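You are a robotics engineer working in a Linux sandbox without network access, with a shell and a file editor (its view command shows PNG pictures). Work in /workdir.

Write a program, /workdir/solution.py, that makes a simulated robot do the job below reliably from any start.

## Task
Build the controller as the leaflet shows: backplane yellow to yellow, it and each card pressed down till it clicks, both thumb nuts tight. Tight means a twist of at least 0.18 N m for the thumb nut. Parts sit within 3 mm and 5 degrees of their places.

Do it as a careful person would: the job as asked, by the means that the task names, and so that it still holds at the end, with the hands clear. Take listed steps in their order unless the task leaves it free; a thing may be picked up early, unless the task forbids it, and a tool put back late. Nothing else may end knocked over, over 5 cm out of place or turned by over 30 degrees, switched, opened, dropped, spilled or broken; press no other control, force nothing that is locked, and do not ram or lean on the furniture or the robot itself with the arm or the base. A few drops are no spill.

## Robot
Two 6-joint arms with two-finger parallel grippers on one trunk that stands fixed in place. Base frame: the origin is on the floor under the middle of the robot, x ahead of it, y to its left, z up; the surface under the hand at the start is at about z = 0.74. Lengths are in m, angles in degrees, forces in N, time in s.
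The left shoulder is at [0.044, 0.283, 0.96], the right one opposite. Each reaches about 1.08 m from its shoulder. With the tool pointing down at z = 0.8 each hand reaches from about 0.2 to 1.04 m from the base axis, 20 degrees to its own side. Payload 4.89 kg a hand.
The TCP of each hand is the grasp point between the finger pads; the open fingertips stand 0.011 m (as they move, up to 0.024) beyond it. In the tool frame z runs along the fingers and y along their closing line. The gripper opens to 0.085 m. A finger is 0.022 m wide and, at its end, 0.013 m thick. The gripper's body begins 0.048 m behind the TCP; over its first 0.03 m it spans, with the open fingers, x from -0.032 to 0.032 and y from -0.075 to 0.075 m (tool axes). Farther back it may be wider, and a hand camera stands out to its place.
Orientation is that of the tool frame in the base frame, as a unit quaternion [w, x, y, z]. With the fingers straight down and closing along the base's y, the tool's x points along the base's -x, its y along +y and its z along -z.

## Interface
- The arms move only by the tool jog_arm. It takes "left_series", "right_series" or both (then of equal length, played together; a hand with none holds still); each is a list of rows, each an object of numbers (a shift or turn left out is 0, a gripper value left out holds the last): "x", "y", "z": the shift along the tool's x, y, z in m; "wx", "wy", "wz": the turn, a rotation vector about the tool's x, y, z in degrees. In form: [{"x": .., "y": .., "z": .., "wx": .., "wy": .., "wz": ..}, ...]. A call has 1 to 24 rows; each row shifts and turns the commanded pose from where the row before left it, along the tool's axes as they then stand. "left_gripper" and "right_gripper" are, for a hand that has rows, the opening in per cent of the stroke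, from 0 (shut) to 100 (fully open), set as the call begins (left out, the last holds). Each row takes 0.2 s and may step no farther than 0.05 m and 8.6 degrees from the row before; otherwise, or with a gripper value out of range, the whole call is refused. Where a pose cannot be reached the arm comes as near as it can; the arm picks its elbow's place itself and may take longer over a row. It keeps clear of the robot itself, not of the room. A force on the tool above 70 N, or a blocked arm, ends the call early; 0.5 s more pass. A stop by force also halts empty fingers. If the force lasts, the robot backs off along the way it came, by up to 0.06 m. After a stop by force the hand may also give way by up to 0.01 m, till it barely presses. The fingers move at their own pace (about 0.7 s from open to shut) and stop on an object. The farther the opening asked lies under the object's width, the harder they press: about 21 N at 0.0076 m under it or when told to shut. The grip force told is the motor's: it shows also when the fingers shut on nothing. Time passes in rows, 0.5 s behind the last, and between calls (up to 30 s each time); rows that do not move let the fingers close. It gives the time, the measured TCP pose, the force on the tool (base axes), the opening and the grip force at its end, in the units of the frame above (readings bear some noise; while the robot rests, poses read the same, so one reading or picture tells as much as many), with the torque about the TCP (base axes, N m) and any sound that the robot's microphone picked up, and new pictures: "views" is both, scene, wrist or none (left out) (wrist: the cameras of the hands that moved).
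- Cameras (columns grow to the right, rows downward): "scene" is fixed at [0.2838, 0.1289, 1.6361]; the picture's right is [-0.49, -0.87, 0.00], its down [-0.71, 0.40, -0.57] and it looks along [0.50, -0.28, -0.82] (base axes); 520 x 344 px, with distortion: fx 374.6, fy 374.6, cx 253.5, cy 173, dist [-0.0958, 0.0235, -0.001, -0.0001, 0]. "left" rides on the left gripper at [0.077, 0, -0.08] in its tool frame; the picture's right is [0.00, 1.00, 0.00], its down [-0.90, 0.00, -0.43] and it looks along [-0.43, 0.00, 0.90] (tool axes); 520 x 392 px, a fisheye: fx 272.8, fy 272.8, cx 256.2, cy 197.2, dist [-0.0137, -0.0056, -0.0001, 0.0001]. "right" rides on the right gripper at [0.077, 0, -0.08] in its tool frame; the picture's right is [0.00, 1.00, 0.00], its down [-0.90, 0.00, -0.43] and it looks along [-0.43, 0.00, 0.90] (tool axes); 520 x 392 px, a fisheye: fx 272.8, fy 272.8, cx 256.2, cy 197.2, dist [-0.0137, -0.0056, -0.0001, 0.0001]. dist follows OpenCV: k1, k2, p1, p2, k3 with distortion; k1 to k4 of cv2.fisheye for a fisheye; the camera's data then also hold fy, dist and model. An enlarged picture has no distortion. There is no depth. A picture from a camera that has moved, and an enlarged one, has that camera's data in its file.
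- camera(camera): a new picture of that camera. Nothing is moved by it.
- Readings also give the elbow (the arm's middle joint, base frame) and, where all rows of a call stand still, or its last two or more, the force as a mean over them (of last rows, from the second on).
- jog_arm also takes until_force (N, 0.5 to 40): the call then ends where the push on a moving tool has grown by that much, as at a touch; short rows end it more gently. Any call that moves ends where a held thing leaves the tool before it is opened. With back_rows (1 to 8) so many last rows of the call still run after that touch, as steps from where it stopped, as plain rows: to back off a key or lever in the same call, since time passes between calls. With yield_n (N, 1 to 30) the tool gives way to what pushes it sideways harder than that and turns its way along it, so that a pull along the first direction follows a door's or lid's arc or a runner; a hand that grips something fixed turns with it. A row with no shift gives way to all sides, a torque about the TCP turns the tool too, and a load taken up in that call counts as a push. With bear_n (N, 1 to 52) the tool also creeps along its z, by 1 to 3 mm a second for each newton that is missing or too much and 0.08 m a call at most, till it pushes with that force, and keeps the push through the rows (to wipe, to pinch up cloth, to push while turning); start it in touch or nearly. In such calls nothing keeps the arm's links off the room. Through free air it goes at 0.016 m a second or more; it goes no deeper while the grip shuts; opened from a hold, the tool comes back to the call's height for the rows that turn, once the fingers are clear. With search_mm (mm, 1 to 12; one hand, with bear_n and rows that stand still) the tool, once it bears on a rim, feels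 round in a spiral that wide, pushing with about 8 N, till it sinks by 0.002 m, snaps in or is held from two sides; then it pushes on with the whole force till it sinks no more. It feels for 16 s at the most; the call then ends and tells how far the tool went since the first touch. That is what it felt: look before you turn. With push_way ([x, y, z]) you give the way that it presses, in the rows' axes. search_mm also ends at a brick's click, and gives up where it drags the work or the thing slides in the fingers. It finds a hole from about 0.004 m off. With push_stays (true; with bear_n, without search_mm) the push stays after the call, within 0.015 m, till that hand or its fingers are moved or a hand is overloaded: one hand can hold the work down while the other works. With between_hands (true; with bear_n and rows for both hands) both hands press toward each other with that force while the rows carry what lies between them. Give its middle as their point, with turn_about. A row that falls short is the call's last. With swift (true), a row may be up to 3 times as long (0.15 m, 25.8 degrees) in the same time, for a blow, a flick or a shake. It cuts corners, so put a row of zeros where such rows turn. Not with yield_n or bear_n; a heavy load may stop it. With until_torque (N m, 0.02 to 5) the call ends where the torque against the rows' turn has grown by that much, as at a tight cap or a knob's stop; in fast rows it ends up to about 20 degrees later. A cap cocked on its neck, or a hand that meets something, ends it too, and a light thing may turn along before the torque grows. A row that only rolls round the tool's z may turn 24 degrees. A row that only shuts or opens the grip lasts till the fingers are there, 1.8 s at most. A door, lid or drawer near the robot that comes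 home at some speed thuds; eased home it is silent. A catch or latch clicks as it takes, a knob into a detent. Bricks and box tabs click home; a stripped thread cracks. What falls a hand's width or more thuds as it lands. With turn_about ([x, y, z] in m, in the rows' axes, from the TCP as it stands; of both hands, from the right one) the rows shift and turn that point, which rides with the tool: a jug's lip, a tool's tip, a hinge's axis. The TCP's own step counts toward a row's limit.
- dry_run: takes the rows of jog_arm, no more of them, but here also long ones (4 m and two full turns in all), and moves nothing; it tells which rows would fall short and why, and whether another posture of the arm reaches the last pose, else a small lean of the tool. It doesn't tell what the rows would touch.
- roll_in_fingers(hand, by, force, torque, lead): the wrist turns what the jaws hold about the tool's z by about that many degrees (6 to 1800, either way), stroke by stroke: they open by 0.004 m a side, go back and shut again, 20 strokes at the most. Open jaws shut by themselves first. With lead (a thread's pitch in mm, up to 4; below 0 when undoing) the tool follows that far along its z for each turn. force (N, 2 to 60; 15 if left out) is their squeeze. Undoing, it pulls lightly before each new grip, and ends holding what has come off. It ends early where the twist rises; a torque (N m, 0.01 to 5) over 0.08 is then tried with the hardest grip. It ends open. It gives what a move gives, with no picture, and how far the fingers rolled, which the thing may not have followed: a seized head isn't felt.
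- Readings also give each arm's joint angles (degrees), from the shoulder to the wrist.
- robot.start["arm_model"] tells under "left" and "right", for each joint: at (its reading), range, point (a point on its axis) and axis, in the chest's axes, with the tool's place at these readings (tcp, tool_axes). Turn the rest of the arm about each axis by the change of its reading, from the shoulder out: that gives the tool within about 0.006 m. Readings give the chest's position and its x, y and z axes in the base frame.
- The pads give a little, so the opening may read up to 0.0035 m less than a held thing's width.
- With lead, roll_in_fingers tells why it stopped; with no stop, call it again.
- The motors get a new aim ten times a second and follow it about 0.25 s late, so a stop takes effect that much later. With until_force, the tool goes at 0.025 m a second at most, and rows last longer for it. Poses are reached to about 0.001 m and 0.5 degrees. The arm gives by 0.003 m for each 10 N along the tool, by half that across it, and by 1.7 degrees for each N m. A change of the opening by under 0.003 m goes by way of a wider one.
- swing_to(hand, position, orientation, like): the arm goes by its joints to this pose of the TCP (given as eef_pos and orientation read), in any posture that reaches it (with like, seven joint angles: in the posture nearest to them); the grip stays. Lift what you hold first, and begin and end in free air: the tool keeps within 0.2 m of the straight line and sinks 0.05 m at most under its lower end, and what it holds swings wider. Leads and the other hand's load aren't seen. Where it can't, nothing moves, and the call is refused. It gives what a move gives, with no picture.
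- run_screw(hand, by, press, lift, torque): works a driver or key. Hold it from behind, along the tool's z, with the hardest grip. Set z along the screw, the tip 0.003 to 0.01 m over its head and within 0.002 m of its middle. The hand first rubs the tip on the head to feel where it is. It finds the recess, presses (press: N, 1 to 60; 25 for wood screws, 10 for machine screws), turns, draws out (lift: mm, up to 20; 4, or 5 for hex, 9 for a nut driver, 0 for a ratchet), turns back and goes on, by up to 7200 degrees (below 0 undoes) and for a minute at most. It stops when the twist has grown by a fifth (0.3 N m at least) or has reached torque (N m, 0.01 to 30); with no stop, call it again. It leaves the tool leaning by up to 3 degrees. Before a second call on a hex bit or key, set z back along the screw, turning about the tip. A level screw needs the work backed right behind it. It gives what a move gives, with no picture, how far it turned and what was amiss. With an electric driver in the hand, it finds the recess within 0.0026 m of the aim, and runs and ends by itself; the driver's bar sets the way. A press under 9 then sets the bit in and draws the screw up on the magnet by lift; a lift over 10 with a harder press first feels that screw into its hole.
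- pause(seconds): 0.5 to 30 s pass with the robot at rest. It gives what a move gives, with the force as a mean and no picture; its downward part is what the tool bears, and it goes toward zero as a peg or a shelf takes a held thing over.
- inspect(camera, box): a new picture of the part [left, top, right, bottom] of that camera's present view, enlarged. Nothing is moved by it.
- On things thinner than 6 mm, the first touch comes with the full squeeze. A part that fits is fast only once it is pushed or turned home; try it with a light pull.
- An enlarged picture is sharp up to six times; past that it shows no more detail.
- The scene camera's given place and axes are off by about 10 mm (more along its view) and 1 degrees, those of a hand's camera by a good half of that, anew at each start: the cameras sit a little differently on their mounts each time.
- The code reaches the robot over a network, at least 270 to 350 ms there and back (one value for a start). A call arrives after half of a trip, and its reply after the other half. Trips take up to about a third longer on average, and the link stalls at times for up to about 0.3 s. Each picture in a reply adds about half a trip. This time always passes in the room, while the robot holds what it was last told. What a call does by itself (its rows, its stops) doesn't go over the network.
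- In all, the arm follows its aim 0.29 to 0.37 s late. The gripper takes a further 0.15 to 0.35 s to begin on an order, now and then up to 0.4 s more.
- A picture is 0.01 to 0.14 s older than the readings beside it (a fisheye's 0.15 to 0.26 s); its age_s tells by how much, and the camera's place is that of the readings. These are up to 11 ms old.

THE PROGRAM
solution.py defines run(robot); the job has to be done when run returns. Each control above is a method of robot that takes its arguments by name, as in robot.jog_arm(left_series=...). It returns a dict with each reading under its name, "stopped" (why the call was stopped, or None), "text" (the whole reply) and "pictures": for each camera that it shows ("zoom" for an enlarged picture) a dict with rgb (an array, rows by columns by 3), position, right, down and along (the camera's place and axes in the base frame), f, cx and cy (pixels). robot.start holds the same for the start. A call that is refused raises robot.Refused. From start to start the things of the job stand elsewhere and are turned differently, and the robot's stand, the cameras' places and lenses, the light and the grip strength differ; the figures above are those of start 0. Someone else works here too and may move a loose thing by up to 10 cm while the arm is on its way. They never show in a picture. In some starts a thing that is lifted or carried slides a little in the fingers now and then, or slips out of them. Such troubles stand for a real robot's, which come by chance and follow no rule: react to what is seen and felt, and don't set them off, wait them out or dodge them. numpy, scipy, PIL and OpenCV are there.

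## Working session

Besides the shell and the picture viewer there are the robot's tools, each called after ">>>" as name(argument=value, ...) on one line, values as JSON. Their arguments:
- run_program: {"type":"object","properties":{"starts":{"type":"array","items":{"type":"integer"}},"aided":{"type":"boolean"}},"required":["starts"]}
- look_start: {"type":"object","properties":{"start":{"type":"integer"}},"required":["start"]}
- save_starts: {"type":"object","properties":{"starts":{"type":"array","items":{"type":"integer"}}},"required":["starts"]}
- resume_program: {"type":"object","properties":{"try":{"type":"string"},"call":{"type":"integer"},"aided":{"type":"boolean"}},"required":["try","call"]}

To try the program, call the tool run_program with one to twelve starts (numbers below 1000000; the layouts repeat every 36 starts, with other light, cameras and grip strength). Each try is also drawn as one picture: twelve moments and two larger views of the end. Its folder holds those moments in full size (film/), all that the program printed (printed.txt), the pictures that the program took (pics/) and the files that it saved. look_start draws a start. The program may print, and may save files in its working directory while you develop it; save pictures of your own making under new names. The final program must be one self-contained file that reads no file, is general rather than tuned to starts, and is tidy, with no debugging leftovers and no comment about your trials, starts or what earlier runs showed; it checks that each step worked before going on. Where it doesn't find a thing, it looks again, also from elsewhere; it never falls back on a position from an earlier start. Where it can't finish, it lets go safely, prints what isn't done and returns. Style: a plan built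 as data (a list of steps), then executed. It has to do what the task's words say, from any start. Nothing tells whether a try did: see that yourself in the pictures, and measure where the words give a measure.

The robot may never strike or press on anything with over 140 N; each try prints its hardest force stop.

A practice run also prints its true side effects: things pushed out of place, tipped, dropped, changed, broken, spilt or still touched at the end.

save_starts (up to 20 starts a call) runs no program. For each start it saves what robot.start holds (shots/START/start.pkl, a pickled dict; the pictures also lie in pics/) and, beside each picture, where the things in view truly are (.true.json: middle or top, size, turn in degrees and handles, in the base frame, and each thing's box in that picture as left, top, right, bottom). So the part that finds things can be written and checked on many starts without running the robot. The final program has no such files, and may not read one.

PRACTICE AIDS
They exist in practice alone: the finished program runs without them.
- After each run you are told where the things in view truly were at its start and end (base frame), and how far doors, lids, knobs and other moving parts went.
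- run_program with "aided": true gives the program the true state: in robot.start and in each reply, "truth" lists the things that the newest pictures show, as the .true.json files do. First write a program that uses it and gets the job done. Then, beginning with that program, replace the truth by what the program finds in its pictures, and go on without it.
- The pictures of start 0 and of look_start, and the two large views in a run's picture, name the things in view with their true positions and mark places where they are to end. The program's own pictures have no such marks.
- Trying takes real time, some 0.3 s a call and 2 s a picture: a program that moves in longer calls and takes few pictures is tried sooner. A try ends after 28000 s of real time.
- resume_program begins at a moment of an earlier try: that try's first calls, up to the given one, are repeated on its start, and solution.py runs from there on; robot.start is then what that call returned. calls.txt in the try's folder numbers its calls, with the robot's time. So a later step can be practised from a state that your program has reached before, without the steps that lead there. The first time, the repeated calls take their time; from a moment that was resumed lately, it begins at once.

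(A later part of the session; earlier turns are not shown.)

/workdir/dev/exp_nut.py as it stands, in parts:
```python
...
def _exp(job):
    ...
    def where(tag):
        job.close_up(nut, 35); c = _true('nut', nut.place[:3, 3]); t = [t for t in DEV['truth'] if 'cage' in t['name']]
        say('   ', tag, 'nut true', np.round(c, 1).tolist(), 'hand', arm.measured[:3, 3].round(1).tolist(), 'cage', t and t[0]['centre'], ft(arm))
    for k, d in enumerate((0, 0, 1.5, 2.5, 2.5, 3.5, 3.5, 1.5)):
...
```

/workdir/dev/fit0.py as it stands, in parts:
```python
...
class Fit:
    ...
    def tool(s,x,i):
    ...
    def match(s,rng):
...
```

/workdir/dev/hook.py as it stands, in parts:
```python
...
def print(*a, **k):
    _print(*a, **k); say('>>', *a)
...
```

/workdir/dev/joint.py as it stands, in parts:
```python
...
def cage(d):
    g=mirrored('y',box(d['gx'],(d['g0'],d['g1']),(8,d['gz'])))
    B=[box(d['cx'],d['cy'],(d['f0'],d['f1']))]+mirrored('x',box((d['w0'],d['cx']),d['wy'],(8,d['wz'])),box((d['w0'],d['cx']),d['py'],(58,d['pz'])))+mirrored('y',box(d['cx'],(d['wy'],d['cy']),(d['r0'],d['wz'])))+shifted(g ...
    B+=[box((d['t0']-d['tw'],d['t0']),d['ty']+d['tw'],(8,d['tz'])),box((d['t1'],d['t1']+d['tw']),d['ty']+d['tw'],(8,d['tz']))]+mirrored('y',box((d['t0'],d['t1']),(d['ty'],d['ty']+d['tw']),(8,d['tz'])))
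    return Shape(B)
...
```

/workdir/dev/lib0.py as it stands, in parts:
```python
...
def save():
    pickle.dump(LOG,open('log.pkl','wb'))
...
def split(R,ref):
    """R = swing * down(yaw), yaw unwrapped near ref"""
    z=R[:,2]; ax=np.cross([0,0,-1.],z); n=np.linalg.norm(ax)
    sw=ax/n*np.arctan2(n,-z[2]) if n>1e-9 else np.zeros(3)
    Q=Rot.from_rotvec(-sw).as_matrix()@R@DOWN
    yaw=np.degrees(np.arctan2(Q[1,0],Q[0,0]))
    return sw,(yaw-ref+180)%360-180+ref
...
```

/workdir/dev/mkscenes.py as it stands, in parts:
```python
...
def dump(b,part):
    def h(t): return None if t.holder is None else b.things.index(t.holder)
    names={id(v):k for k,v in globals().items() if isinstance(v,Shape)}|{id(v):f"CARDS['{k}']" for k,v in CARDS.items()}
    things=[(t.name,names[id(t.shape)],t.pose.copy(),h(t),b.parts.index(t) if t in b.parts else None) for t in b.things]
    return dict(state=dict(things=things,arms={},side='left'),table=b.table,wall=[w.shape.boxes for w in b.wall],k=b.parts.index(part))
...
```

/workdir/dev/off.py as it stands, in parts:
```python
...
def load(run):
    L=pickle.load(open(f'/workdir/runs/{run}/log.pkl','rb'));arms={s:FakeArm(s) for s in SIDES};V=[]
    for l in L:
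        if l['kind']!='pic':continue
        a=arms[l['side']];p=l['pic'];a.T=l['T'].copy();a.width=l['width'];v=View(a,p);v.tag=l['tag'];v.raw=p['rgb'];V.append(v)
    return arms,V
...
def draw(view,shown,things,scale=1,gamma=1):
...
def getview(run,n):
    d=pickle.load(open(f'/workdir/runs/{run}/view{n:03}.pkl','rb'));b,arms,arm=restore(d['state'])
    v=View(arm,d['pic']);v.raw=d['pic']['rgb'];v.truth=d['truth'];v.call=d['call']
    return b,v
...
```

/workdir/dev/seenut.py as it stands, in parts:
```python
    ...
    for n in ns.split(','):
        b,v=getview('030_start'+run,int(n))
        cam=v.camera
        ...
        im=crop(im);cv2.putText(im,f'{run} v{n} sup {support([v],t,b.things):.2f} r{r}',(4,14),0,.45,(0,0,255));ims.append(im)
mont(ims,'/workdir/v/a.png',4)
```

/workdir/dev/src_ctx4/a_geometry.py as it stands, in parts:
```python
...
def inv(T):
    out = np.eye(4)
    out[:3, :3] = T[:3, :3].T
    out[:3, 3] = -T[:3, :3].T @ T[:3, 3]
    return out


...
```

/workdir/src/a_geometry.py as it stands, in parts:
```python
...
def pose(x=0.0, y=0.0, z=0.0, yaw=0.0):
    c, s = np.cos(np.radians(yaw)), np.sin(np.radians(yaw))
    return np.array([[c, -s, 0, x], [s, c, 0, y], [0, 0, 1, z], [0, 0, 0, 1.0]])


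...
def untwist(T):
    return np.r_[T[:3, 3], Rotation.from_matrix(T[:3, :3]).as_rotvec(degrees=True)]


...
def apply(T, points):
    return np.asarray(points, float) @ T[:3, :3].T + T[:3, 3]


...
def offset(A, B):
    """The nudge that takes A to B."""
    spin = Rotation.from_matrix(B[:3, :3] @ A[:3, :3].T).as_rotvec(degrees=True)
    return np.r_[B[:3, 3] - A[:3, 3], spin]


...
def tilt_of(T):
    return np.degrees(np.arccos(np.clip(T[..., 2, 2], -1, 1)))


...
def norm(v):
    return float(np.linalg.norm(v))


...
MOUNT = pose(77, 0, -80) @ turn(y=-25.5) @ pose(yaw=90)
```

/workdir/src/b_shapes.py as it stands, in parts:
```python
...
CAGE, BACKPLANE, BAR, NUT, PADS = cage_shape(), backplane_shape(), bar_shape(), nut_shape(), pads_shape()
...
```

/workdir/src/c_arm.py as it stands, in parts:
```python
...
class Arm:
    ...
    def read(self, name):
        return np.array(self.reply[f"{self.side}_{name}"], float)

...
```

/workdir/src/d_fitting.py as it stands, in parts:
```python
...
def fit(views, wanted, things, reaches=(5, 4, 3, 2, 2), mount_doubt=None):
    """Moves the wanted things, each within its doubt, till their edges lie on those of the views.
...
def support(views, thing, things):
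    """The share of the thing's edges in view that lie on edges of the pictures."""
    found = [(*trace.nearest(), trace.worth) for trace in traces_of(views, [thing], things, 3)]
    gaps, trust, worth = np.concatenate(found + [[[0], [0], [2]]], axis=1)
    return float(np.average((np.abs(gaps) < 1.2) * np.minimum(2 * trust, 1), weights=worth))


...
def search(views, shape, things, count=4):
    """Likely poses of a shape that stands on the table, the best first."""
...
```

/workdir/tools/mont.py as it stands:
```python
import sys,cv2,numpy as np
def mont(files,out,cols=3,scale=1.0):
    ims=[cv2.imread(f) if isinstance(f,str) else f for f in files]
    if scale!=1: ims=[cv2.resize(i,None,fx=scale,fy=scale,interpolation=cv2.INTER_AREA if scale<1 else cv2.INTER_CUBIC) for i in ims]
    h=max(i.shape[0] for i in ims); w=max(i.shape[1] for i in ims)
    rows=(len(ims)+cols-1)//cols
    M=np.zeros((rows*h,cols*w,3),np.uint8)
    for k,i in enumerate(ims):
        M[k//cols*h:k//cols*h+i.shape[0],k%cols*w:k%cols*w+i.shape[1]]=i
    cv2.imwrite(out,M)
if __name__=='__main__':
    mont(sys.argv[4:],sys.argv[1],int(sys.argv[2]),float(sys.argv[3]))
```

```bash
cd /workdir; for s in 5 7 13; do echo == $s; sed -n '/TRIAL/,$p' runs/031_start$s/log.txt | grep -v "ease\|touch [0-9]\|pulled" | sed 's/^\[[^]]*\] *//; s/nut true/n/; s/ M \[[^]]*\]//; s/hand \[[^]]*\]//; s/cage \[[^]]*\]//' | cut -c1-230 | head -62; done
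```

```text
== 5
TRIAL 0  aim [752.6 -26.8]
down at -0.0
touch n [752.0, -26.0, 865.0]   Ft [-0.2  2.  -8.1] w 26.5
turn: None
turned n [752.0, -26.0, 865.0]   Ft [ 2.4  1.4 -4.1] w 26.5
PULL False Ft [-1.6  0.5  6.5] w 26.5
TRIAL 0 search aim [752.6 -26.8]
down at 0.0
touch n [752.0, -26.0, 865.0]   Ft [ 1.   0.8 -8. ] w 25.9
! stopped in row 2 (left hand): it sank and bears again, or is held from two sides; the commanded pose is now the measured one
search: stopped in row 2 (left hand): it sank and bears again, or is held from two sides; the commanded pose is now the measured one ['the left tool went since the first touch: [-0.0014, 0.0008, -0.0002]', 'stopped in row 2 (left 
searched n [751.0, -25.0, 865.0]   Ft [ 2.5 -0.9 -1.5] w 25.9
turn: None
turned n [751.0, -26.0, 865.0]   Ft [-4.4 -4.8 -6. ] w 25.9
PULL False Ft [-1.4  1.8  6.1] w 25.9
TRIAL 1.5  aim [753.1 -25.4]
down at -0.0
touch n [753.0, -25.0, 865.0]   Ft [ 2.7  0.2 -9.5] w 25.9
turn: None
turned n [753.0, -25.0, 865.0]   Ft [-0.2 -0.5 -4. ] w 25.9
PULL False Ft [-1.  -1.   5.9] w 25.9
TRIAL 2.5  aim [750.2 -26.4]
down at 1.3
touch n [750.0, -28.0, 865.0]   Ft [ 1.2  0.8 -9.1] w 25.9
turn: None
turned n [750.0, -27.0, 865.0]   Ft [-0.5 -0.  -3.5] w 25.9
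PULL False Ft [ 0.1 -0.3  0.1] w 25.9
TRIAL 2.5 search aim [752.8 -29.3]
down at 0.2
touch n [753.0, -30.0, 865.0]   Ft [-0.5 -2.  -8.9] w 25.9
search: None ['the left tool went since the first touch: [0.0011, 0.0064, -0.002]']
searched n [753.0, -23.0, 865.0]   Ft [-5.5 -1.9 -4.8] w 25.9
turn: None
turned n [754.0, -23.0, 865.0]   Ft [-1.5  1.2 -5.3] w 25.9
PULL False Ft [-2.1  2.9  2.9] w 25.9
TRIAL 3.5  aim [753.7 -30.2]
down at -6.0
touch n [754.0, -26.0, 865.0]   Ft [-0.7 -1.1 -8.5] w 25.9
turn: None
turned n [754.0, -26.0, 865.0]   Ft [-1.7 -2.2 -4.9] w 25.9
PULL False Ft [-1.7  1.2  7.6] w 25.9
touch -4.0 short F [-0.1  2.  -3.9]
still held Ft [0.8 1.8 3.9] w 25.9
TRIAL 3.5 search aim [751.4 -30.1]
down at -1.1
touch n [752.0, -31.0, 865.0]   Ft [ 2.9 -1.  -8. ] w 25.9
! stopped in row 2 (left hand): it sank and bears again, or is held from two sides; the commanded pose is now the measured one
search: stopped in row 2 (left hand): it sank and bears again, or is held from two sides; the commanded pose is now the measured one ['the left tool went since the first touch: [-0.0017, -0.0011, -0.0042]', 'stopped in row 2 (left
searched n [750.0, -32.0, 861.0]   Ft [ 0.4 -0.1 -0.7] w 25.9
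turn: None
turned n [752.0, -32.0, 861.0]   Ft [-1.6 -2.4 -5.8] w 25.9
PULL False Ft [-0.2  0.2  1.2] w 25.9
TRIAL 1.5  aim [751.5 -27.8]
down at -6.0
touch n [752.0, -27.0, 865.0]   Ft [-0.6  1.2 -9.6] w 25.9
turn: None
turned n [752.0, -27.0, 865.0]   Ft [-0.6 -1.2 -5.2] w 25.9
PULL False Ft [-0.5 -0.3  0.9] w 25.9
== 7
TRIAL 0  aim [ 722.2 -188.6]
down at -0.6
touch n [722.0, -189.0, 865.0]   Ft [ 2.1  1.9 -8.7] w 26.8
turn: None
turned n [722.0, -189.0, 865.0]   Ft [-6.8 -7.7 -5.4] w 26.8
touch -5.0 short F [-2.9 -0.5 -0.1]
PULL True Ft [-4.1 -4.3 -1.6] w 26.8
TRIAL 0 search aim [ 722.2 -188.6]
down at 1.0
touch n [722.0, -189.0, 865.0]   Ft [ 1.6 -0.4 -9.6] w 26.8
! stopped in row 2 (right hand): it sank and bears again, or is held from two sides; the commanded pose is now the measured one
search: stopped in row 2 (right hand): it sank and bears again, or is held from two sides; the commanded pose is now the measured one ['the right tool went since the first touch: [-0.0015, -0.0001, 0.0]', 'stopped in row 2 (right 
searched n [721.0, -189.0, 865.0]   Ft [ 3.9  0.9 -2. ] w 26.8
turn: None
turned n [722.0, -188.0, 865.0]   Ft [-6.4 -7.5 -3.8] w 26.8
PULL False Ft [-1.7 -2.9  4.2] w 26.8
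TRIAL 1.5  aim [ 723.6 -188.1]
down at -0.5
touch n [722.0, -189.0, 865.0]   Ft [ 1.5 -0.6 -8.7] w 25.8
turn: None
turned n [724.0, -185.0, 865.0]   Ft [-3.8 -6.4 -3.7] w 25.8
PULL False Ft [-1.3 -3.6  2.6] w 25.8
TRIAL 2.5  aim [ 721.8 -186.2]
down at 0.1
touch n [718.0, -187.0, 865.0]   Ft [ 2.   0.7 -8.5] w 25.8
turn: None
turned n [722.0, -183.0, 866.0]   Ft [-0.5 -0.3 -5.3] w 25.8
PULL False Ft [-0.4  0.  -0.2] w 25.8
TRIAL 2.5 search aim [ 721.6 -186.2]
down at 0.1
touch n [720.0, -186.0, 865.0]   Ft [ 1.5  0.2 -9. ] w 25.8
! stopped in row 2 (right hand): it sank and bears again, or is held from two sides; the commanded pose is now the measured one
search: stopped in row 2 (right hand): it sank and bears again, or is held from two sides; the commanded pose is now the measured one ['the right tool went since the first touch: [-0.0006, -0.0003, -0.0008]', 'stopped in row 2 (ri
searched n [719.0, -187.0, 865.0]   Ft [-3.1  0.9 -1.5] w 25.8
turn: None
turned n [720.0, -184.0, 865.0]   Ft [-4.1 -6.8 -4.4] w 25.8
PULL False Ft [-1.6 -2.8  4.6] w 25.8
TRIAL 3.5  aim [ 724.6 -186. ]
down at -0.8
touch n [723.0, -186.0, 865.0]   Ft [  0.3   1.4 -10. ] w 25.8
turn: None
turned n [726.0, -182.0, 862.0]   Ft [-0.2  0.2  0.7] w 25.8
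PULL False Ft [-0.2  0.2 -0.4] w 25.8
TRIAL 3.5 search aim [ 724.5 -186. ]
down at 0.5
touch n [723.0, -186.0, 865.0]   Ft [ 0.5  0.1 -9.2] w 25.8
search: None ['the right tool went since the first touch: [-0.006, -0.005, -0.0011]']
searched n [717.0, -191.0, 865.0]   Ft [-4.9  7.5 -6. ] w 25.8
turn: None
turned n [718.0, -190.0, 865.0]   Ft [-5.1 -6.4 -3.9] w 25.8
PULL False Ft [-2.  -2.1  2.9] w 25.8
TRIAL 1.5  aim [ 720.8 -188.3]
down at -2.4
touch n [714.0, -189.0, 865.0]   Ft [ 1.9 -0.5 -8.1] w 25.8
turn: None
turned n [717.0, -186.0, 865.0]   Ft [-3.5 -5.7 -3.1] w 25.8
PULL False Ft [-2.1 -3.6  4.8] w 25.8
== 13
TRIAL 0  aim [761.1 -17.7]
down at 0.1
touch n [760.0, -18.0, 865.0]   Ft [  6.7   0.7 -10.2] w 26.8
turn: None
turned n [760.0, -18.0, 865.0]   Ft [-2.1 -5.1 -2.9] w 26.8
PULL False Ft [-0.4  1.9  7.3] w 26.8
TRIAL 0 search aim [761.1 -17.7]
down at 0.1
touch n [761.0, -15.0, 865.0]   Ft [ 3.6  2.8 -8.8] w 26.8
! stopped in row 2 (left hand): it sank and bears again, or is held from two sides; the commanded pose is now the measured one
search: stopped in row 2 (left hand): it sank and bears again, or is held from two sides; the commanded pose is now the measured one ['the left tool went since the first touch: [-0.0018, 0.0011, -0.0001]', 'stopped in row 2 (left 
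searched n [759.0, -14.0, 865.0]   Ft [ 4.1  2.6 -1. ] w 26.8
turn: None
turned n [759.0, -14.0, 865.0]   Ft [-1.5 -4.9 -4.7] w 26.8
PULL False Ft [-1.   2.2  6.8] w 26.8
touch -5.1 short F [-0.1  3.5 -3.3]
still held Ft [1.1 3.3 3.3] w 26.8
TRIAL 1.5  aim [760.4 -19. ]
down at -6.0
touch n [760.0, -19.0, 865.0]   Ft [ 0.8 -0.3 -9.5] w 26.3
turn: None
turned n [761.0, -19.0, 865.0]   Ft [-0.3  0.1 -4.2] w 26.3
PULL False Ft [-0.  -0.3  1.2] w 26.3
TRIAL 2.5  aim [759.9 -19.9]
down at -0.2
touch n [759.0, -20.0, 865.0]   Ft [ 0.7  0.3 -8.1] w 26.3
turn: None
turned n [760.0, -20.0, 865.0]   Ft [-0.8  0.2 -5.2] w 26.3
PULL False Ft [-0.4  0.6 -0.3] w 26.3
TRIAL 2.5 search aim [758.6 -17.5]
down at -1.1
touch n [758.0, -16.0, 865.0]   Ft [ 0.4  1.3 -8. ] w 26.3
! stopped in row 2 (left hand): it sank and bears again, or is held from two sides; the commanded pose is now the measured one
search: stopped in row 2 (left hand): it sank and bears again, or is held from two sides; the commanded pose is now the measured one ['the left tool went since the first touch: [-0.0017, 0.0012, -0.0001]', 'stopped in row 2 (left 
searched n [756.0, -15.0, 865.0]   Ft [ 2.2  2.4 -0.5] w 26.3
turn: None
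turned n [756.0, -15.0, 865.0]   Ft [-2.7 -4.8 -3.7] w 26.3
PULL False Ft [-0.3  2.   7. ] w 26.3
TRIAL 3.5  aim [757.8 -18.8]
down at -6.0
touch n [756.0, -14.0, 865.0]   Ft [-2.  -0.2 -8.1] w 26.4
turn: None
turned n [756.0, -14.0, 865.0]   Ft [-2.5  0.9 -3.9] w 26.4
PULL False Ft [-1.   2.1  5.9] w 26.4
TRIAL 3.5 search aim [759.1 -20.6]
down at -6.0
touch n [759.0, -18.0, 865.0]   Ft [  1.5   1.2 -10.4] w 26.4
! stopped in row 2 (left hand): it sank and bears again, or is held from two sides; the commanded pose is now the measured one
search: stopped in row 2 (left hand): it sank and bears again, or is held from two sides; the commanded pose is now the measured one ['the left tool went since the first touch: [-0.0015, 0.0014, 0.0]', 'stopped in row 2 (left hand
searched n [757.0, -17.0, 865.0]   Ft [ 3.7  1.9 -2.1] w 26.4
turn: None
turned n [758.0, -16.0, 865.0]   Ft [-1.7 -4.4 -3.4] w 26.4
PULL False Ft [-0.8  2.2  7.6] w 26.4
touch -4.2 short F [ 0.6  4.1 -2.8]
still held Ft [0.6 4.1 2.8] w 26.4
TRIAL 1.5  aim [762.4 -16.9]
down at -1.5
touch n [761.0, -16.0, 865.0]   Ft [ 0.9 -0.4 -8. ] w 26.4
turn: None
turned n [763.0, -16.0, 865.0]   Ft [-0.5 -0.4 -5.2] w 26.4
PULL False Ft [-0.4  0.1 -0.5] w 26.4
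```

```bash
cd /workdir && cat > dev/slides.py <<'E'
import sys,glob,re
import numpy as np
np.set_printoptions(suppress=True,precision=1)
n=0
for f in sorted(glob.glob('/workdir/runs/0[2-9][0-9]_*/log.txt')):
    r=f.split('/')[-2]
    if r[:3] not in sys.argv[1].split(','): continue
    for l in open(f):
        m=re.search(r'v(\d+)\]\s+fit (.*?) HELD \[(.*?)\] sup (\S+) col \S+ err \[(.*?)\] yaw (\S+) tilt (\d+)',l)
        if m:
            n+=1;j=np.array(m.group(3).split(),float);e=np.array(m.group(5).split(),float)
            if np.linalg.norm(j[:3])>3 or np.linalg.norm(j[3:])>2.5 or np.linalg.norm(e)>3.3: print(r[-3:],'v'+m.group(1),m.group(2)[:9],'jump',j,'sup',m.group(4),'err',e,'tilt',m.group(7))
print(n)
E
python3 dev/slides.py 030
```

```text
146 v34 white car jump [ 0.1 -6.9  4.3 -2.4 -0.1 -0.1] sup 0.70 err [-3.7  4.3  2.2] tilt 1
146 v35 white car jump [-0.2  0.8 -0.1  0.3  0.2 -0.1] sup 0.68 err [-3.5  4.3  2.7] tilt 3
146 v36 white car jump [-0.3  0.2 -0.   0.1  0.2  0.1] sup 0.80 err [-2.4  4.2  3.8] tilt 2
146 v42 green car jump [ 0.1 -2.5  1.7 -1.7 -0.1  0.1] sup 0.83 err [-0.1  3.2  1.2] tilt 1
146 v45 yellow ca jump [-0.5 -6.6  2.5 -2.5  0.3 -0. ] sup 0.92 err [-3.6  5.9  1.2] tilt 0
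146 v46 yellow ca jump [-0.3 -0.4  0.1 -0.1  0.2 -0. ] sup 0.92 err [-3.3  5.1  1.9] tilt 2
146 v47 yellow ca jump [-0.1 -0.2  0.   0.   0.2 -0.1] sup 0.91 err [-3.2  4.6  1.8] tilt 3
146 v51 air filte jump [ 0.6  5.1 -0.1  1.6 -0.4  0.1] sup 0.89 err [ 4.  -2.6 -2.4] tilt 0
146 v52 air filte jump [-0.2  0.6 -0.3  0.3  0.1 -0. ] sup 0.90 err [ 4.5 -2.3 -0.6] tilt 2
146 v53 air filte jump [-0.1  0.1 -0.   0.1  0.1  0. ] sup 0.89 err [ 4.1 -2.4 -2.3] tilt 2
146 v66 thumb nut jump [-2.9 -0.9  3.1 -0.9  2.4 -0. ] sup 0.87 err [-2.1  0.9  2.9] tilt 1
154 v34 red card jump [-0.7  3.  -0.7  0.6  0.4 -0.1] sup 0.86 err [ 1.7 -0.4 -1.2] tilt 1
154 v41 white car jump [-0.   2.9  1.1  0.7  0.1  0.1] sup 0.75 err [ 2.1 -0.1 -0.2] tilt 0
154 v60 yellow ca jump [-0.2 -2.2  2.1 -0.9  0.1 -0. ] sup 0.80 err [-4.  -1.3  0.2] tilt 0
154 v61 yellow ca jump [-0.1 -1.9  0.5 -0.3 -0.  -0.2] sup 0.84 err [-6.2 -0.6  1. ] tilt 1
154 v62 yellow ca jump [-0.4  0.3  0.1  0.3  0.3 -0.2] sup 0.72 err [-5.2 -0.   1.2] tilt 1
154 v66 air filte jump [ 0.3  3.  -1.5  1.4 -0.2  0.1] sup 0.84 err [ 1.7  0.2 -1.8] tilt 0
157 v14 red card jump [ 0.  -0.6 -3.5 -2.2 -0.  -0.2] sup 0.85 err [-0.7 -1.   2.8] tilt 1
162 v37 air filte jump [-0.4  3.5 -0.7  1.   0.3  0. ] sup 0.87 err [-2.2  2.4 -1.8] tilt 0
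162 v38 air filte jump [-0.1  0.7 -0.5  0.2  0.1  0.1] sup 0.85 err [-3.4  3.  -2.2] tilt 1
162 v39 air filte jump [ 0.1  0.4 -0.2  0.  -0.   0. ] sup 0.90 err [-3.9  2.1  0.5] tilt 2
164 v44 yellow ca jump [ 0.5 -2.9 -0.6 -1.9 -0.2  0.2] sup 0.86 err [-3.  -0.7  0.2] tilt 0
164 v48 air filte jump [ 0.1  3.9 -1.8  2.3 -0.1 -0.1] sup 0.89 err [ 2.5  0.1 -2. ] tilt 0
169 v26 blue card jump [-0.3 -0.8 -2.7 -0.1  0.1 -0.1] sup 0.82 err [-1.5  1.1 -4.2] tilt 2
169 v64 thumb nut jump [-0.6 -2.9  2.9 -2.4  0.4 -0. ] sup 0.93 err [-2.4 -1.   1.7] tilt 1
169 v65 thumb nut jump [ 0.1  0.3 -0.3  0.3 -0.1 -0. ] sup 0.93 err [-1.   0.1  3.5] tilt 3
174 v34 white car jump [ 0.1 -2.9 -0.1 -0.  -0.   0.1] sup 0.79 err [-3.5  1.7 -0.1] tilt 1
174 v47 air filte jump [ 0.3  1.9 -2.8  0.8 -0.1 -0. ] sup 0.85 err [ 1.2 -1.5 -3. ] tilt 0
174 v48 air filte jump [-0.   3.9  0.8  2.4  0.  -0.1] sup 0.80 err [ 1.9 -1.3 -1.7] tilt 1
174 v49 air filte jump [-0.1 -3.8 -0.7 -2.3  0.   0. ] sup 0.85 err [ 0.7 -0.5 -1.7] tilt 3
174 v50 air filte jump [ 0.2  0.4 -0.2  0.1 -0.1  0. ] sup 0.82 err [ 1.2 -1.5 -3.5] tilt 1
174 v57 retaining jump [ 0.4 -0.   0.3  0.   0.6  0.1] sup 0.84 err [-0.6 -1.6  3.2] tilt 2
175 v33 blue card jump [ 0.2  0.7 -5.5 -0.  -0.1  0.1] sup 0.92 err [-0.6  1.1 -0.7] tilt 0
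175 v49 air filte jump [ 0.2  3.9 -5.9  3.2 -0.1  0.1] sup 0.87 err [-1.8 -0.6 -7.3] tilt 0
175 v50 air filte jump [-0.2 -3.9  5.7 -3.6  0.1  0.1] sup 0.86 err [-0.1 -0.3 -0.7] tilt 3
175 v58 retaining jump [ 1.8 -0.2 -3.1 -0.  -1.   0.1] sup 0.83 err [ 0.   0.6 -1.3] tilt 2
175 v61 thumb nut jump [-2.9 -1.   2.4 -0.8  2.2 -0. ] sup 0.81 err [-2.1  0.4  1.2] tilt 0
178 v30 blue card jump [ 0.1 -4.3  0.2 -3.4  0.  -0. ] sup 0.85 err [-2.6  0.3 -0.1] tilt 1
178 v31 blue card jump [-0.1  3.9  0.4  3.2  0.1 -0. ] sup 0.85 err [-2.2 -0.4  0.9] tilt 4
179 v16 backplane jump [ 0.1 -3.5 -0.  -0.2 -0.2 -0.1] sup 0.78 err [ 1.4  1.1 -1.1] tilt 0
179 v22 blue card jump [ 0.1  0.8 -7.2  1.3 -0.1  0. ] sup 0.90 err [-0.9 -1.9 -0.5] tilt 1
168
```

```bash
cd /workdir && cat > dev/held.py <<'E'
"""held.py i n : offline in-hand fit variants on first tries of insertions"""
exec(open('/workdir/dev/off.py').read())
import re
def cases(prefixes):
    for f in sorted(glob.glob('/workdir/runs/0[2-9][0-9]_*/log.txt')):
        r=f.split('/')[-2];first=False;resc=False
        if r[:3] not in prefixes: continue
        for l in open(f):
            if '== install' in l: first='rescue' not in l
            if '== park' in l: first=False
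            m=re.search(r'v(\d+)\]\s+fit (.*?) HELD',l)
            if m and first: first=False;yield r,int(m.group(1))
def err_of(v,t):
    c=apply(t.place,t.shape.middle);C=[np.array(x['centre'])*1000 for x in v.truth if t.name.split()[0] in x['name'] and 'rack' not in x['name']]
    return c-min(C,key=lambda p:norm(p-c)) if C else np.full(3,np.nan)
def variants(v,part,things):
    P=part.pose.copy();out={'prior':P}
    match(v,part,things,(5,0,7,0,6,0),(2,.3,2,.25,1.5,.25));out['old']=part.pose;part.pose=P
    for name,f in VAR.items(): part.pose=P;f(v,part,things);out[name]=part.pose
    return out
exec(open('/workdir/dev/held_var.py').read())
if __name__=='__main__':
    R=[]
    for r,n in list(cases(('029','030')))[int(sys.argv[1])::int(sys.argv[2])]:
        b,v=getview(r,n);part=next(t for t in b.things if isinstance(t.holder,Arm))
        match(v,b.cage,b.things,(5,5,0,0,0,5/3),(2,2,.05,.05,.05,.4));ec=err_of(v,b.cage);Rm=b.cage.pose[:3,:3];res={}
        P=part.pose.copy()
        for k,part.pose in variants(v,part,b.things).items():
            res[k]=np.r_[err_of(v,part)@Rm,untwist(inv(P)@part.pose)[3:]]
        R.append((r,n,part.name,ec@Rm,res,180-tilt_of(v.tool)))
    pickle.dump(R,open(f'/workdir/dev/held{sys.argv[1]}.pkl','wb'))
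E
cat > dev/held_var.py <<'E'
def slide(v,part,things,doubt,rot=0):
    down=-v.tool[2,:3]*(1,0,1);down/=norm(down);P=part.pose;trials=[]
    for s in (0,2,4,6,8,10):
        part.pose=pose(*down*s)@P
        fit([v],{part:doubt},things,(6,4,3,2,2));trials.append((support([v],part,things)+0.06*(s==0),part.pose))
    part.pose=max(trials,key=lambda t:t[0])[1]
VAR={'s.3':lambda *a:slide(*a,(.3,.3,.3,.2,.1,.2)),'s.1':lambda *a:slide(*a,(.1,.3,.1,.2,.03,.2)),'s.6':lambda *a:slide(*a,(.6,.3,.15,.2,.05,.2))}
E
cat > dev/held_sum.py <<'E'
import pickle,numpy as np,sys
np.set_printoptions(suppress=True,precision=1,linewidth=200)
R=sum((pickle.load(open(f'/workdir/dev/held{i}.pkl','rb')) for i in (0,1)),[])
for kind in ('card','filter','fan','backplane','bar','nut'):
    S=[r for r in R if kind in r[2] and not np.isnan(r[3]).any() and not np.isnan(r[4]['prior']).any()]
    print(kind,len(S),'cage rms',np.sqrt(np.mean([r[3][:2]**2 for r in S],0)).round(2))
    for k in S[0][4]:
        M=np.array([np.r_[r[4][k][:2]-r[3][:2],r[4][k][2:]] for r in S]);A=np.abs(M)
        print(f'   {k:6} rms',np.sqrt((M**2).mean(0)).round(2).tolist(),'max',A.max(0).round(1).tolist(),'mean z',M[:,2].mean().round(2))
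if len(sys.argv)>1:
    for r in R:
        if max(abs(r[4][k][2]) for k in ('prior',sys.argv[1]))>2.8 or np.abs(r[4][sys.argv[1]][:2]-r[3][:2]).max()>2.4: print(r[0][-3:],r[1],r[2][:8],'lean',round(r[5]),'cage',r[3][:2],*[f'{k} {r[4][k][:3]}' for k in ('prior',sys.argv[1])])
E
export OMP_NUM_THREADS=1; time (python3 dev/held.py 0 2 & python3 dev/held.py 1 2; wait); python3 dev/held_sum.py s.3
```

```text
card 114 cage rms [0.7 0.9]
   prior  rms [0.85, 1.42, 1.59, 0.0, 0.0, 0.0] max [2.3, 3.7, 6.7, 0.0, 0.0, 0.0] mean z 0.01
   old    rms [0.83, 1.44, 1.12, 0.78, 0.18, 0.11] max [2.5, 6.0, 5.3, 3.4, 0.5, 0.3] mean z -0.24
   s.3    rms [0.82, 1.39, 1.64, 0.01, 0.14, 0.08] max [2.4, 3.6, 7.9, 0.0, 0.4, 0.2] mean z -0.73
   s.1    rms [0.83, 1.41, 1.58, 0.0, 0.13, 0.09] max [2.4, 3.6, 7.9, 0.0, 0.4, 0.2] mean z -0.65
   s.6    rms [0.83, 1.33, 1.78, 0.0, 0.13, 0.08] max [2.4, 3.7, 8.0, 0.0, 0.4, 0.2] mean z -0.74
filter 13 cage rms [0.6 0.9]
   prior  rms [0.96, 0.81, 0.99, 0.0, 0.0, 0.0] max [2.5, 1.5, 2.3, 0.0, 0.0, 0.0] mean z -0.65
   old    rms [0.93, 1.89, 2.78, 1.41, 0.17, 0.08] max [2.5, 3.1, 7.3, 3.2, 0.4, 0.2] mean z -1.87
   s.3    rms [0.94, 0.84, 1.83, 0.01, 0.14, 0.05] max [2.5, 1.7, 4.1, 0.0, 0.3, 0.1] mean z -1.45
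   s.1    rms [0.95, 0.81, 1.73, 0.0, 0.14, 0.05] max [2.5, 1.5, 4.2, 0.0, 0.3, 0.1] mean z -1.27
   s.6    rms [0.95, 0.84, 1.62, 0.0, 0.13, 0.05] max [2.5, 1.9, 4.2, 0.0, 0.3, 0.1] mean z -1.13
fan 13 cage rms [0.8 0.7]
   prior  rms [1.06, 0.69, 0.67, 0.0, 0.0, 0.0] max [2.6, 1.6, 1.3, 0.0, 0.0, 0.0] mean z -0.31
   old    rms [1.04, 0.68, 0.75, 0.34, 0.14, 0.09] max [2.5, 1.3, 1.4, 0.8, 0.2, 0.2] mean z -0.13
   s.3    rms [1.04, 0.66, 1.08, 0.01, 0.11, 0.07] max [2.5, 1.5, 3.4, 0.0, 0.2, 0.1] mean z -0.5
   s.1    rms [1.04, 0.69, 1.57, 0.0, 0.1, 0.07] max [2.5, 1.6, 5.3, 0.0, 0.2, 0.1] mean z -0.62
   s.6    rms [1.04, 0.68, 0.66, 0.0, 0.11, 0.07] max [2.5, 1.5, 1.3, 0.0, 0.2, 0.1] mean z -0.33
backplane 22 cage rms [0.5 0.7]
   prior  rms [0.72, 1.42, 1.16, 0.0, 0.0, 0.0] max [1.2, 3.0, 2.5, 0.0, 0.0, 0.0] mean z 0.84
   old    rms [0.73, 0.87, 1.16, 0.57, 0.12, 0.09] max [1.3, 2.0, 3.0, 2.4, 0.2, 0.3] mean z 0.83
   s.3    rms [0.73, 1.24, 1.13, 0.01, 0.09, 0.06] max [1.3, 3.1, 2.2, 0.0, 0.2, 0.1] mean z 0.88
   s.1    rms [0.75, 1.41, 1.04, 0.0, 0.11, 0.04] max [1.3, 3.0, 2.5, 0.0, 0.2, 0.1] mean z 0.76
   s.6    rms [0.74, 1.21, 0.92, 0.0, 0.1, 0.07] max [1.3, 4.0, 1.6, 0.0, 0.2, 0.2] mean z 0.69
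bar 14 cage rms [0.7 0.7]
   prior  rms [16.96, 1.37, 1.29, 0.0, 0.0, 0.0] max [63.3, 3.9, 2.8, 0.0, 0.0, 0.0] mean z 0.78
   old    rms [15.51, 1.36, 1.53, 0.01, 0.64, 0.12] max [58.0, 3.8, 3.2, 0.0, 1.2, 0.2] mean z 0.49
   s.3    rms [16.96, 1.37, 1.31, 0.0, 0.01, 0.09] max [63.4, 3.9, 2.9, 0.0, 0.0, 0.1] mean z 0.48
   s.1    rms [16.96, 1.38, 1.32, 0.01, 0.0, 0.08] max [63.4, 3.9, 2.8, 0.0, 0.0, 0.1] mean z 0.49
   s.6    rms [16.97, 1.38, 1.41, 0.0, 0.0, 0.09] max [63.4, 3.9, 2.8, 0.0, 0.0, 0.1] mean z 0.63
nut 27 cage rms [0.9 0.8]
   prior  rms [1.31, 1.08, 0.82, 0.0, 0.0, 0.0] max [4.0, 2.5, 2.2, 0.0, 0.0, 0.0] mean z -0.13
   old    rms [1.27, 1.34, 1.34, 0.6, 0.75, 0.0] max [3.4, 2.5, 2.9, 2.4, 2.4, 0.0] mean z 0.88
   s.3    rms [1.3, 1.11, 0.86, 0.01, 0.01, 0.0] max [4.0, 2.5, 2.1, 0.0, 0.0, 0.0] mean z 0.0
   s.1    rms [1.3, 1.09, 2.98, 0.01, 0.0, 0.0] max [4.0, 2.5, 9.2, 0.0, 0.0, 0.0] mean z -1.08
   s.6    rms [1.3, 1.19, 0.82, 0.01, 0.0, 0.0] max [3.9, 2.5, 2.2, 0.0, 0.0, 0.0] mean z -0.1
t17 96 retainin lean 0 cage [ 0.3 -0.7] prior [63.7 -2.  -1.1] s.3 [63.7 -1.9 -1.1]
t26 37 green ca lean 0 cage [-1.  -0.4] prior [-1.2 -3.5 -0.2] s.3 [-1.1 -3.5 -0.2]
t31 28 red card lean 0 cage [0.1 1.2] prior [0.3 1.  5.8] s.3 [ 0.2  1.1 -0.3]
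t33 44 red card lean 0 cage [-0.2  0.4] prior [ 0.2 -2.   0.8] s.3 [ 0.4 -2.3 -1.3]
154 60 yellow c lean 25 cage [-0.7  1. ] prior [ 1.1 -2.6 -1.9] s.3 [ 0.9 -2.6 -7.9]
157 17 blue car lean 0 cage [ 0.5 -0.8] prior [-0.3  0.2 -1.2] s.3 [-0.3  0.3 -3.2]
157 44 air filt lean 0 cage [-0.1  0. ] prior [-0.1  0.4 -0.2] s.3 [-0.2  0.6 -4.1]
158 27 green ca lean 0 cage [-0.   0.2] prior [ 0.8  3.3 -1.2] s.3 [ 0.8  3.4 -1.2]
162 17 red card lean 20 cage [-0.3  1.1] prior [ 0.5  1.2 -0.3] s.3 [ 0.2  1.3 -6.4]
162 47 retainin lean 5 cage [0.6 1.3] prior [-1.3 -2.6  1.8] s.3 [-1.2 -2.6  1.6]
169 43 air filt lean 0 cage [0.3 0.1] prior [-2.3  0.8 -0. ] s.3 [-2.2  0.7 -2. ]
169 64 thumb nu lean 0 cage [2.6 0.3] prior [-1.4 -0.2 -1.2] s.3 [-1.4  0.1 -1.3]
174 28 red card lean 10 cage [ 0.7 -1.7] prior [ 0.6 -0.3  0.6] s.3 [ 0.8 -0.1 -3.4]
174 57 retainin lean 0 cage [ 1.2 -0.7] prior [ 2.1 -0.4  2.8] s.3 [ 2.2 -0.4  2.9]
179 31 green ca lean 0 cage [-1.2  1.3] prior [ 0.3 -0.7 -3.2] s.3 [ 0.3 -0.7 -3.2]
t24 48 green ca lean 0 cage [-1.  -1.1] prior [-0.1 -0.7  5.8] s.3 [-0.1 -0.7 -0.2]
t31 31 blue car lean 10 cage [0.4 0.7] prior [ 1.2 -2.3  0.7] s.3 [ 1.3 -2.4 -3.2]
146 42 green ca lean 30 cage [-1.4  0. ] prior [-2.3 -1.1 -0.5] s.3 [-2.2 -1.1 -4.6]
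154 47 green ca lean 30 cage [-0.   1.2] prior [-0.4 -1.5  0.4] s.3 [-0.4 -1.5  0.3]
157 14 red card lean 0 cage [ 0.6 -0.6] prior [ 0.8 -2.   6.3] s.3 [ 0.7 -1.9  2.4]
157 20 white ca lean 0 cage [-0.4  1.1] prior [ 1.9  0.  -0.2] s.3 [ 2.1 -0.  -2.2]
157 48 fan cass lean 0 cage [0.  0.1] prior [ 0.6  0.8 -1.3] s.3 [ 0.5  0.4 -3.4]
169 26 blue car lean 5 cage [ 1.3 -0. ] prior [ 1.5  2.2 -1.5] s.3 [ 1.2  2.2 -5.4]
169 47 fan cass lean 0 cage [ 1.2 -0.1] prior [-1.4  0.7  0.5] s.3 [-1.3  0.7  0.5]
174 37 green ca lean 15 cage [-1.2 -0.9] prior [-1.8  2.7  0.9] s.3 [-1.7  2.6 -1.3]
175 33 blue car lean 10 cage [ 0.2 -0.3] prior [ 0.9 -0.1  4.8] s.3 [ 1.  -0.  -1.3]
176 41 green ca lean 0 cage [0.2 0.4] prior [0.5 2.8 1.5] s.3 [0.6 2.8 1.5]
176 61 thumb nu lean 0 cage [ 1.1 -0.5] prior [ 0.5 -3.  -0.2] s.3 [ 0.5 -3.  -0.1]
179 16 backplan lean 0 cage [-0.5 -0.5] prior [-1.6  2.5 -1.1] s.3 [-1.6  2.7 -1.1]
179 22 blue car lean 20 cage [0.9 1.6] prior [1.  2.  6.7] s.3 [ 1.1  2.1 -1.2]
179 34 yellow c lean 5 cage [0.  1.4] prior [ 0.9 -1.8 -1.1] s.3 [ 0.8 -1.8 -1.1]
179 62 thumb nu lean 0 cage [-0.1  0.3] prior [-2.8 -1.2  0.8] s.3 [-2.7 -1.2  0.9]
real	3m21.242s
user	6m33.333s
sys	0m1.287s
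```

```bash
cd /workdir && export OMP_NUM_THREADS=1 && cat > dev/t1.py <<'E'
exec(open('/workdir/dev/off.py').read())
ims=[]
for r,n in (('169',64),('169',65),('146',66),('179',62),('176',61),('162',52)):
    b,v=getview('030_start'+r,n);P=b.cage.pose
    match(v,b.cage,b.things,(5,5,0,0,0,5/3),(2,2,.05,.05,.05,.4))
    im=draw(v,[b.cage]+[t for t in b.things if t.shape is BAR],b.things,1);cv2.putText(im,f'{r} v{n} {untwist(inv(P)@b.cage.pose)[[0,1,5]].round(1)}',(4,14),0,.5,(0,255,255));ims.append(im)
mont(ims,'/workdir/v/a.png',3)
E
python3 dev/t1.py
```

```text
(no output)
```

View /workdir/v/a.png

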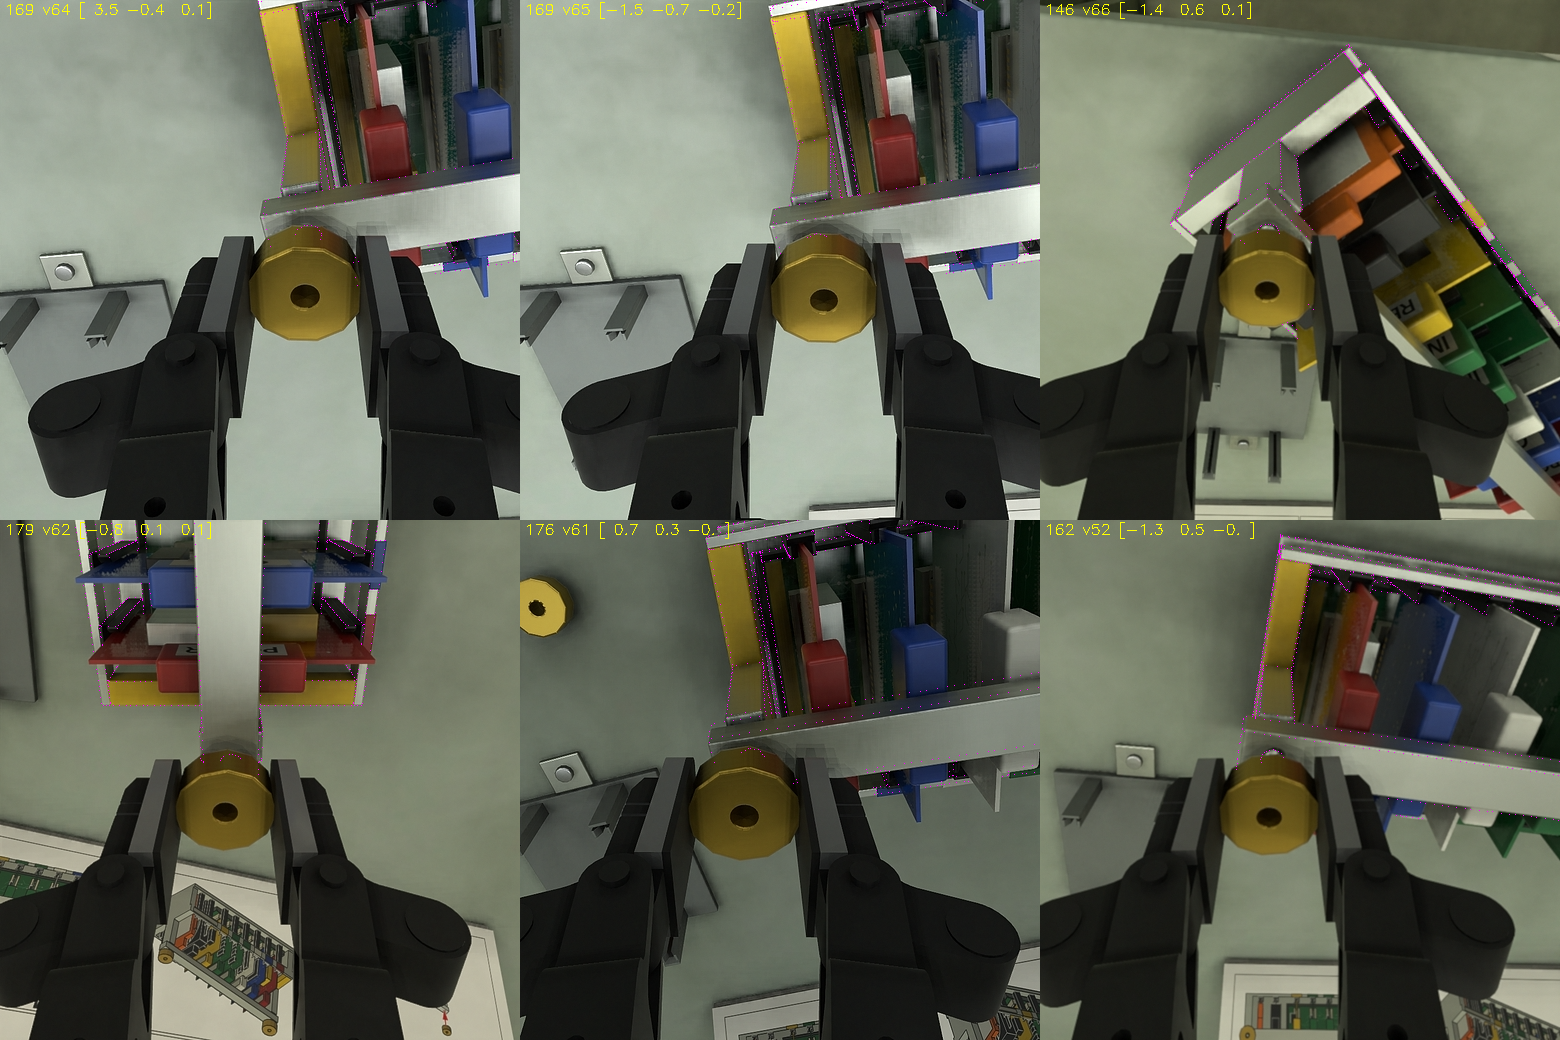

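```bash
cd /workdir && export OMP_NUM_THREADS=1 && cat > dev/t1.py <<'E'
exec(open('/workdir/dev/held.py').read().rsplit("if __name__",1)[0])
rows=[]
for r,n in cases(('030',)):
    b,v=getview(r,n);part=next(t for t in b.things if isinstance(t.holder,Arm))
    d=pickle.load(open(f'/workdir/runs/{r}/view{n:03}.pkl','rb'));p=d['pic']
    read=pose(*np.multiply(p['position'],1000));read[:3,:3]=np.transpose([p['right'],p['down'],p['along']])
    e=offset(v.arm.T,read@inv(MOUNT))[:3];ep=err_of(v,part);Rt=v.arm.T[:3,:3]
    match(v,b.cage,b.things,(5,5,0,0,0,5/3),(2,2,.05,.05,.05,.4));ec=err_of(v,b.cage);used=offset(v.arm.T,v.tool)[:3]
    if np.isnan(ep).any() or np.isnan(ec).any() or norm(ep)>20: continue
    rows.append(np.r_[e@Rt,ep@Rt,ec@Rt,used@Rt,part.shape is NUT])
    if part.shape is NUT: print(r[-3:],n,'pic-T',e@Rt,'part err',ep@Rt,'cage err',ec@Rt)
R=np.array(rows);np.save('/workdir/dev/t1.npy',R)
e,ep,ec,u=R[:,:3],R[:,3:6],R[:,6:9],R[:,9:12]
print('sd e',e.std(0),'ep',ep.std(0),'ec',ec.std(0),'u',u.std(0))
for k in (0,1):
    print('axis',k,'slope of -ep on e',np.polyfit(e[:,k],-ep[:,k],1),'slope ec on e',np.polyfit(e[:,k],ec[:,k],1),'miss sd used',(ec-ep)[:,k].std(),'with T',(ec-u-ep)[:,k].std())
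E
python3 dev/t1.py
```

```text
146 63 pic-T [0.8  0.52 2.79] part err [ 0.28  0.03 -0.8 ] cage err [-0.35  0.7  -0.25]
146 66 pic-T [-1.38  0.43  0.78] part err [-0.75  0.92  0.2 ] cage err [-1.88  1.11 -0.26]
154 83 pic-T [-2.63  0.05  1.85] part err [ 1.52  1.13 -0.8 ] cage err [-0.11  1.14 -0.25]
154 86 pic-T [ 0.11 -0.15  3.06] part err [-0.68  0.75 -0.8 ] cage err [-0.38  0.03 -0.23]
157 60 pic-T [1.01 0.59 3.2 ] part err [ 1.71 -0.68  0.2 ] cage err [ 1.7  -0.42 -0.25]
157 63 pic-T [-1.74  0.37  1.34] part err [-1.15 -0.6   0.2 ] cage err [-1.39  0.46 -0.25]
158 44 pic-T [-2.84  2.41  1.08] part err [ 1.68 -1.38  0.2 ] cage err [ 0.71  0.07 -0.24]
158 47 pic-T [-1.1   1.37  2.22] part err [ 0.83 -0.28 -0.8 ] cage err [ 1.29  0.92 -0.24]
162 52 pic-T [ 1.79 -2.4   1.64] part err [-0.46  1.04  0.2 ] cage err [ 1.03 -0.34 -0.23]
162 55 pic-T [-0.26  0.19  1.15] part err [-0.18  0.44  0.2 ] cage err [-0.69 -0.41 -0.24]
164 59 pic-T [-2.43 -0.34  0.33] part err [ 0.65 -0.11  0.2 ] cage err [-0.68 -0.26 -0.28]
164 62 pic-T [ 1.5  -1.8  -0.31] part err [-2.5   1.46  2.2 ] cage err [ 0.02 -0.44 -0.22]
169 64 pic-T [0.05 3.45 0.02] part err [-0.4  -1.37  1.2 ] cage err [ 0.8   2.51 -0.25]
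174 75 pic-T [-0.21  0.98 -0.  ] part err [-0.19 -1.78  1.2 ] cage err [ 0.07 -1.76 -0.26]
174 87 pic-T [-0.62  1.27  2.2 ] part err [ 0.03 -0.28  0.2 ] cage err [ 0.02  0.83 -0.26]
175 61 pic-T [ 0.62  0.24 -0.11] part err [-0.64 -0.1   1.2 ] cage err [-0.34  0.   -0.25]
175 76 pic-T [0.2  0.05 1.13] part err [-1.18  0.88 -0.81] cage err [-1.23  0.15 -0.26]
176 61 pic-T [ 1.26 -1.52  1.1 ] part err [-2.86  0.99  0.2 ] cage err [-0.29  1.22 -0.26]
176 64 pic-T [ 0.78 -1.36  0.17] part err [-0.5   0.27  0.2 ] cage err [ 0.35  0.16 -0.25]
178 57 pic-T [ 1.03 -1.3   0.79] part err [-1.13  1.89  0.2 ] cage err [ 0.53  0.86 -0.27]
178 62 pic-T [ 0.81 -1.75 -1.15] part err [-0.59  0.56  1.2 ] cage err [ 0.26  0.13 -0.26]
179 62 pic-T [ 1.26 -1.39  3.33] part err [-2.77  1.21 -0.8 ] cage err [-0.11 -0.28 -0.24]
179 65 pic-T [ 0.6 -0.3  0.9] part err [-1.02  0.63 -0.8 ] cage err [-0.75  0.72 -0.26]
sd e [1.16 1.19 1.1 ] ep [1.32 0.95 1.32] ec [0.84 0.7  0.12] u [0.77 0.86 0.81]
axis 0 slope of -ep on e [0.33 0.08] slope ec on e [-0.06 -0.2 ] miss sd used 1.3566686566870705 with T 1.3899228192048125
axis 1 slope of -ep on e [ 0.47 -0.03] slope ec on e [0.16 0.13] miss sd used 0.9673071982488959 with T 0.5596588416766517
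```

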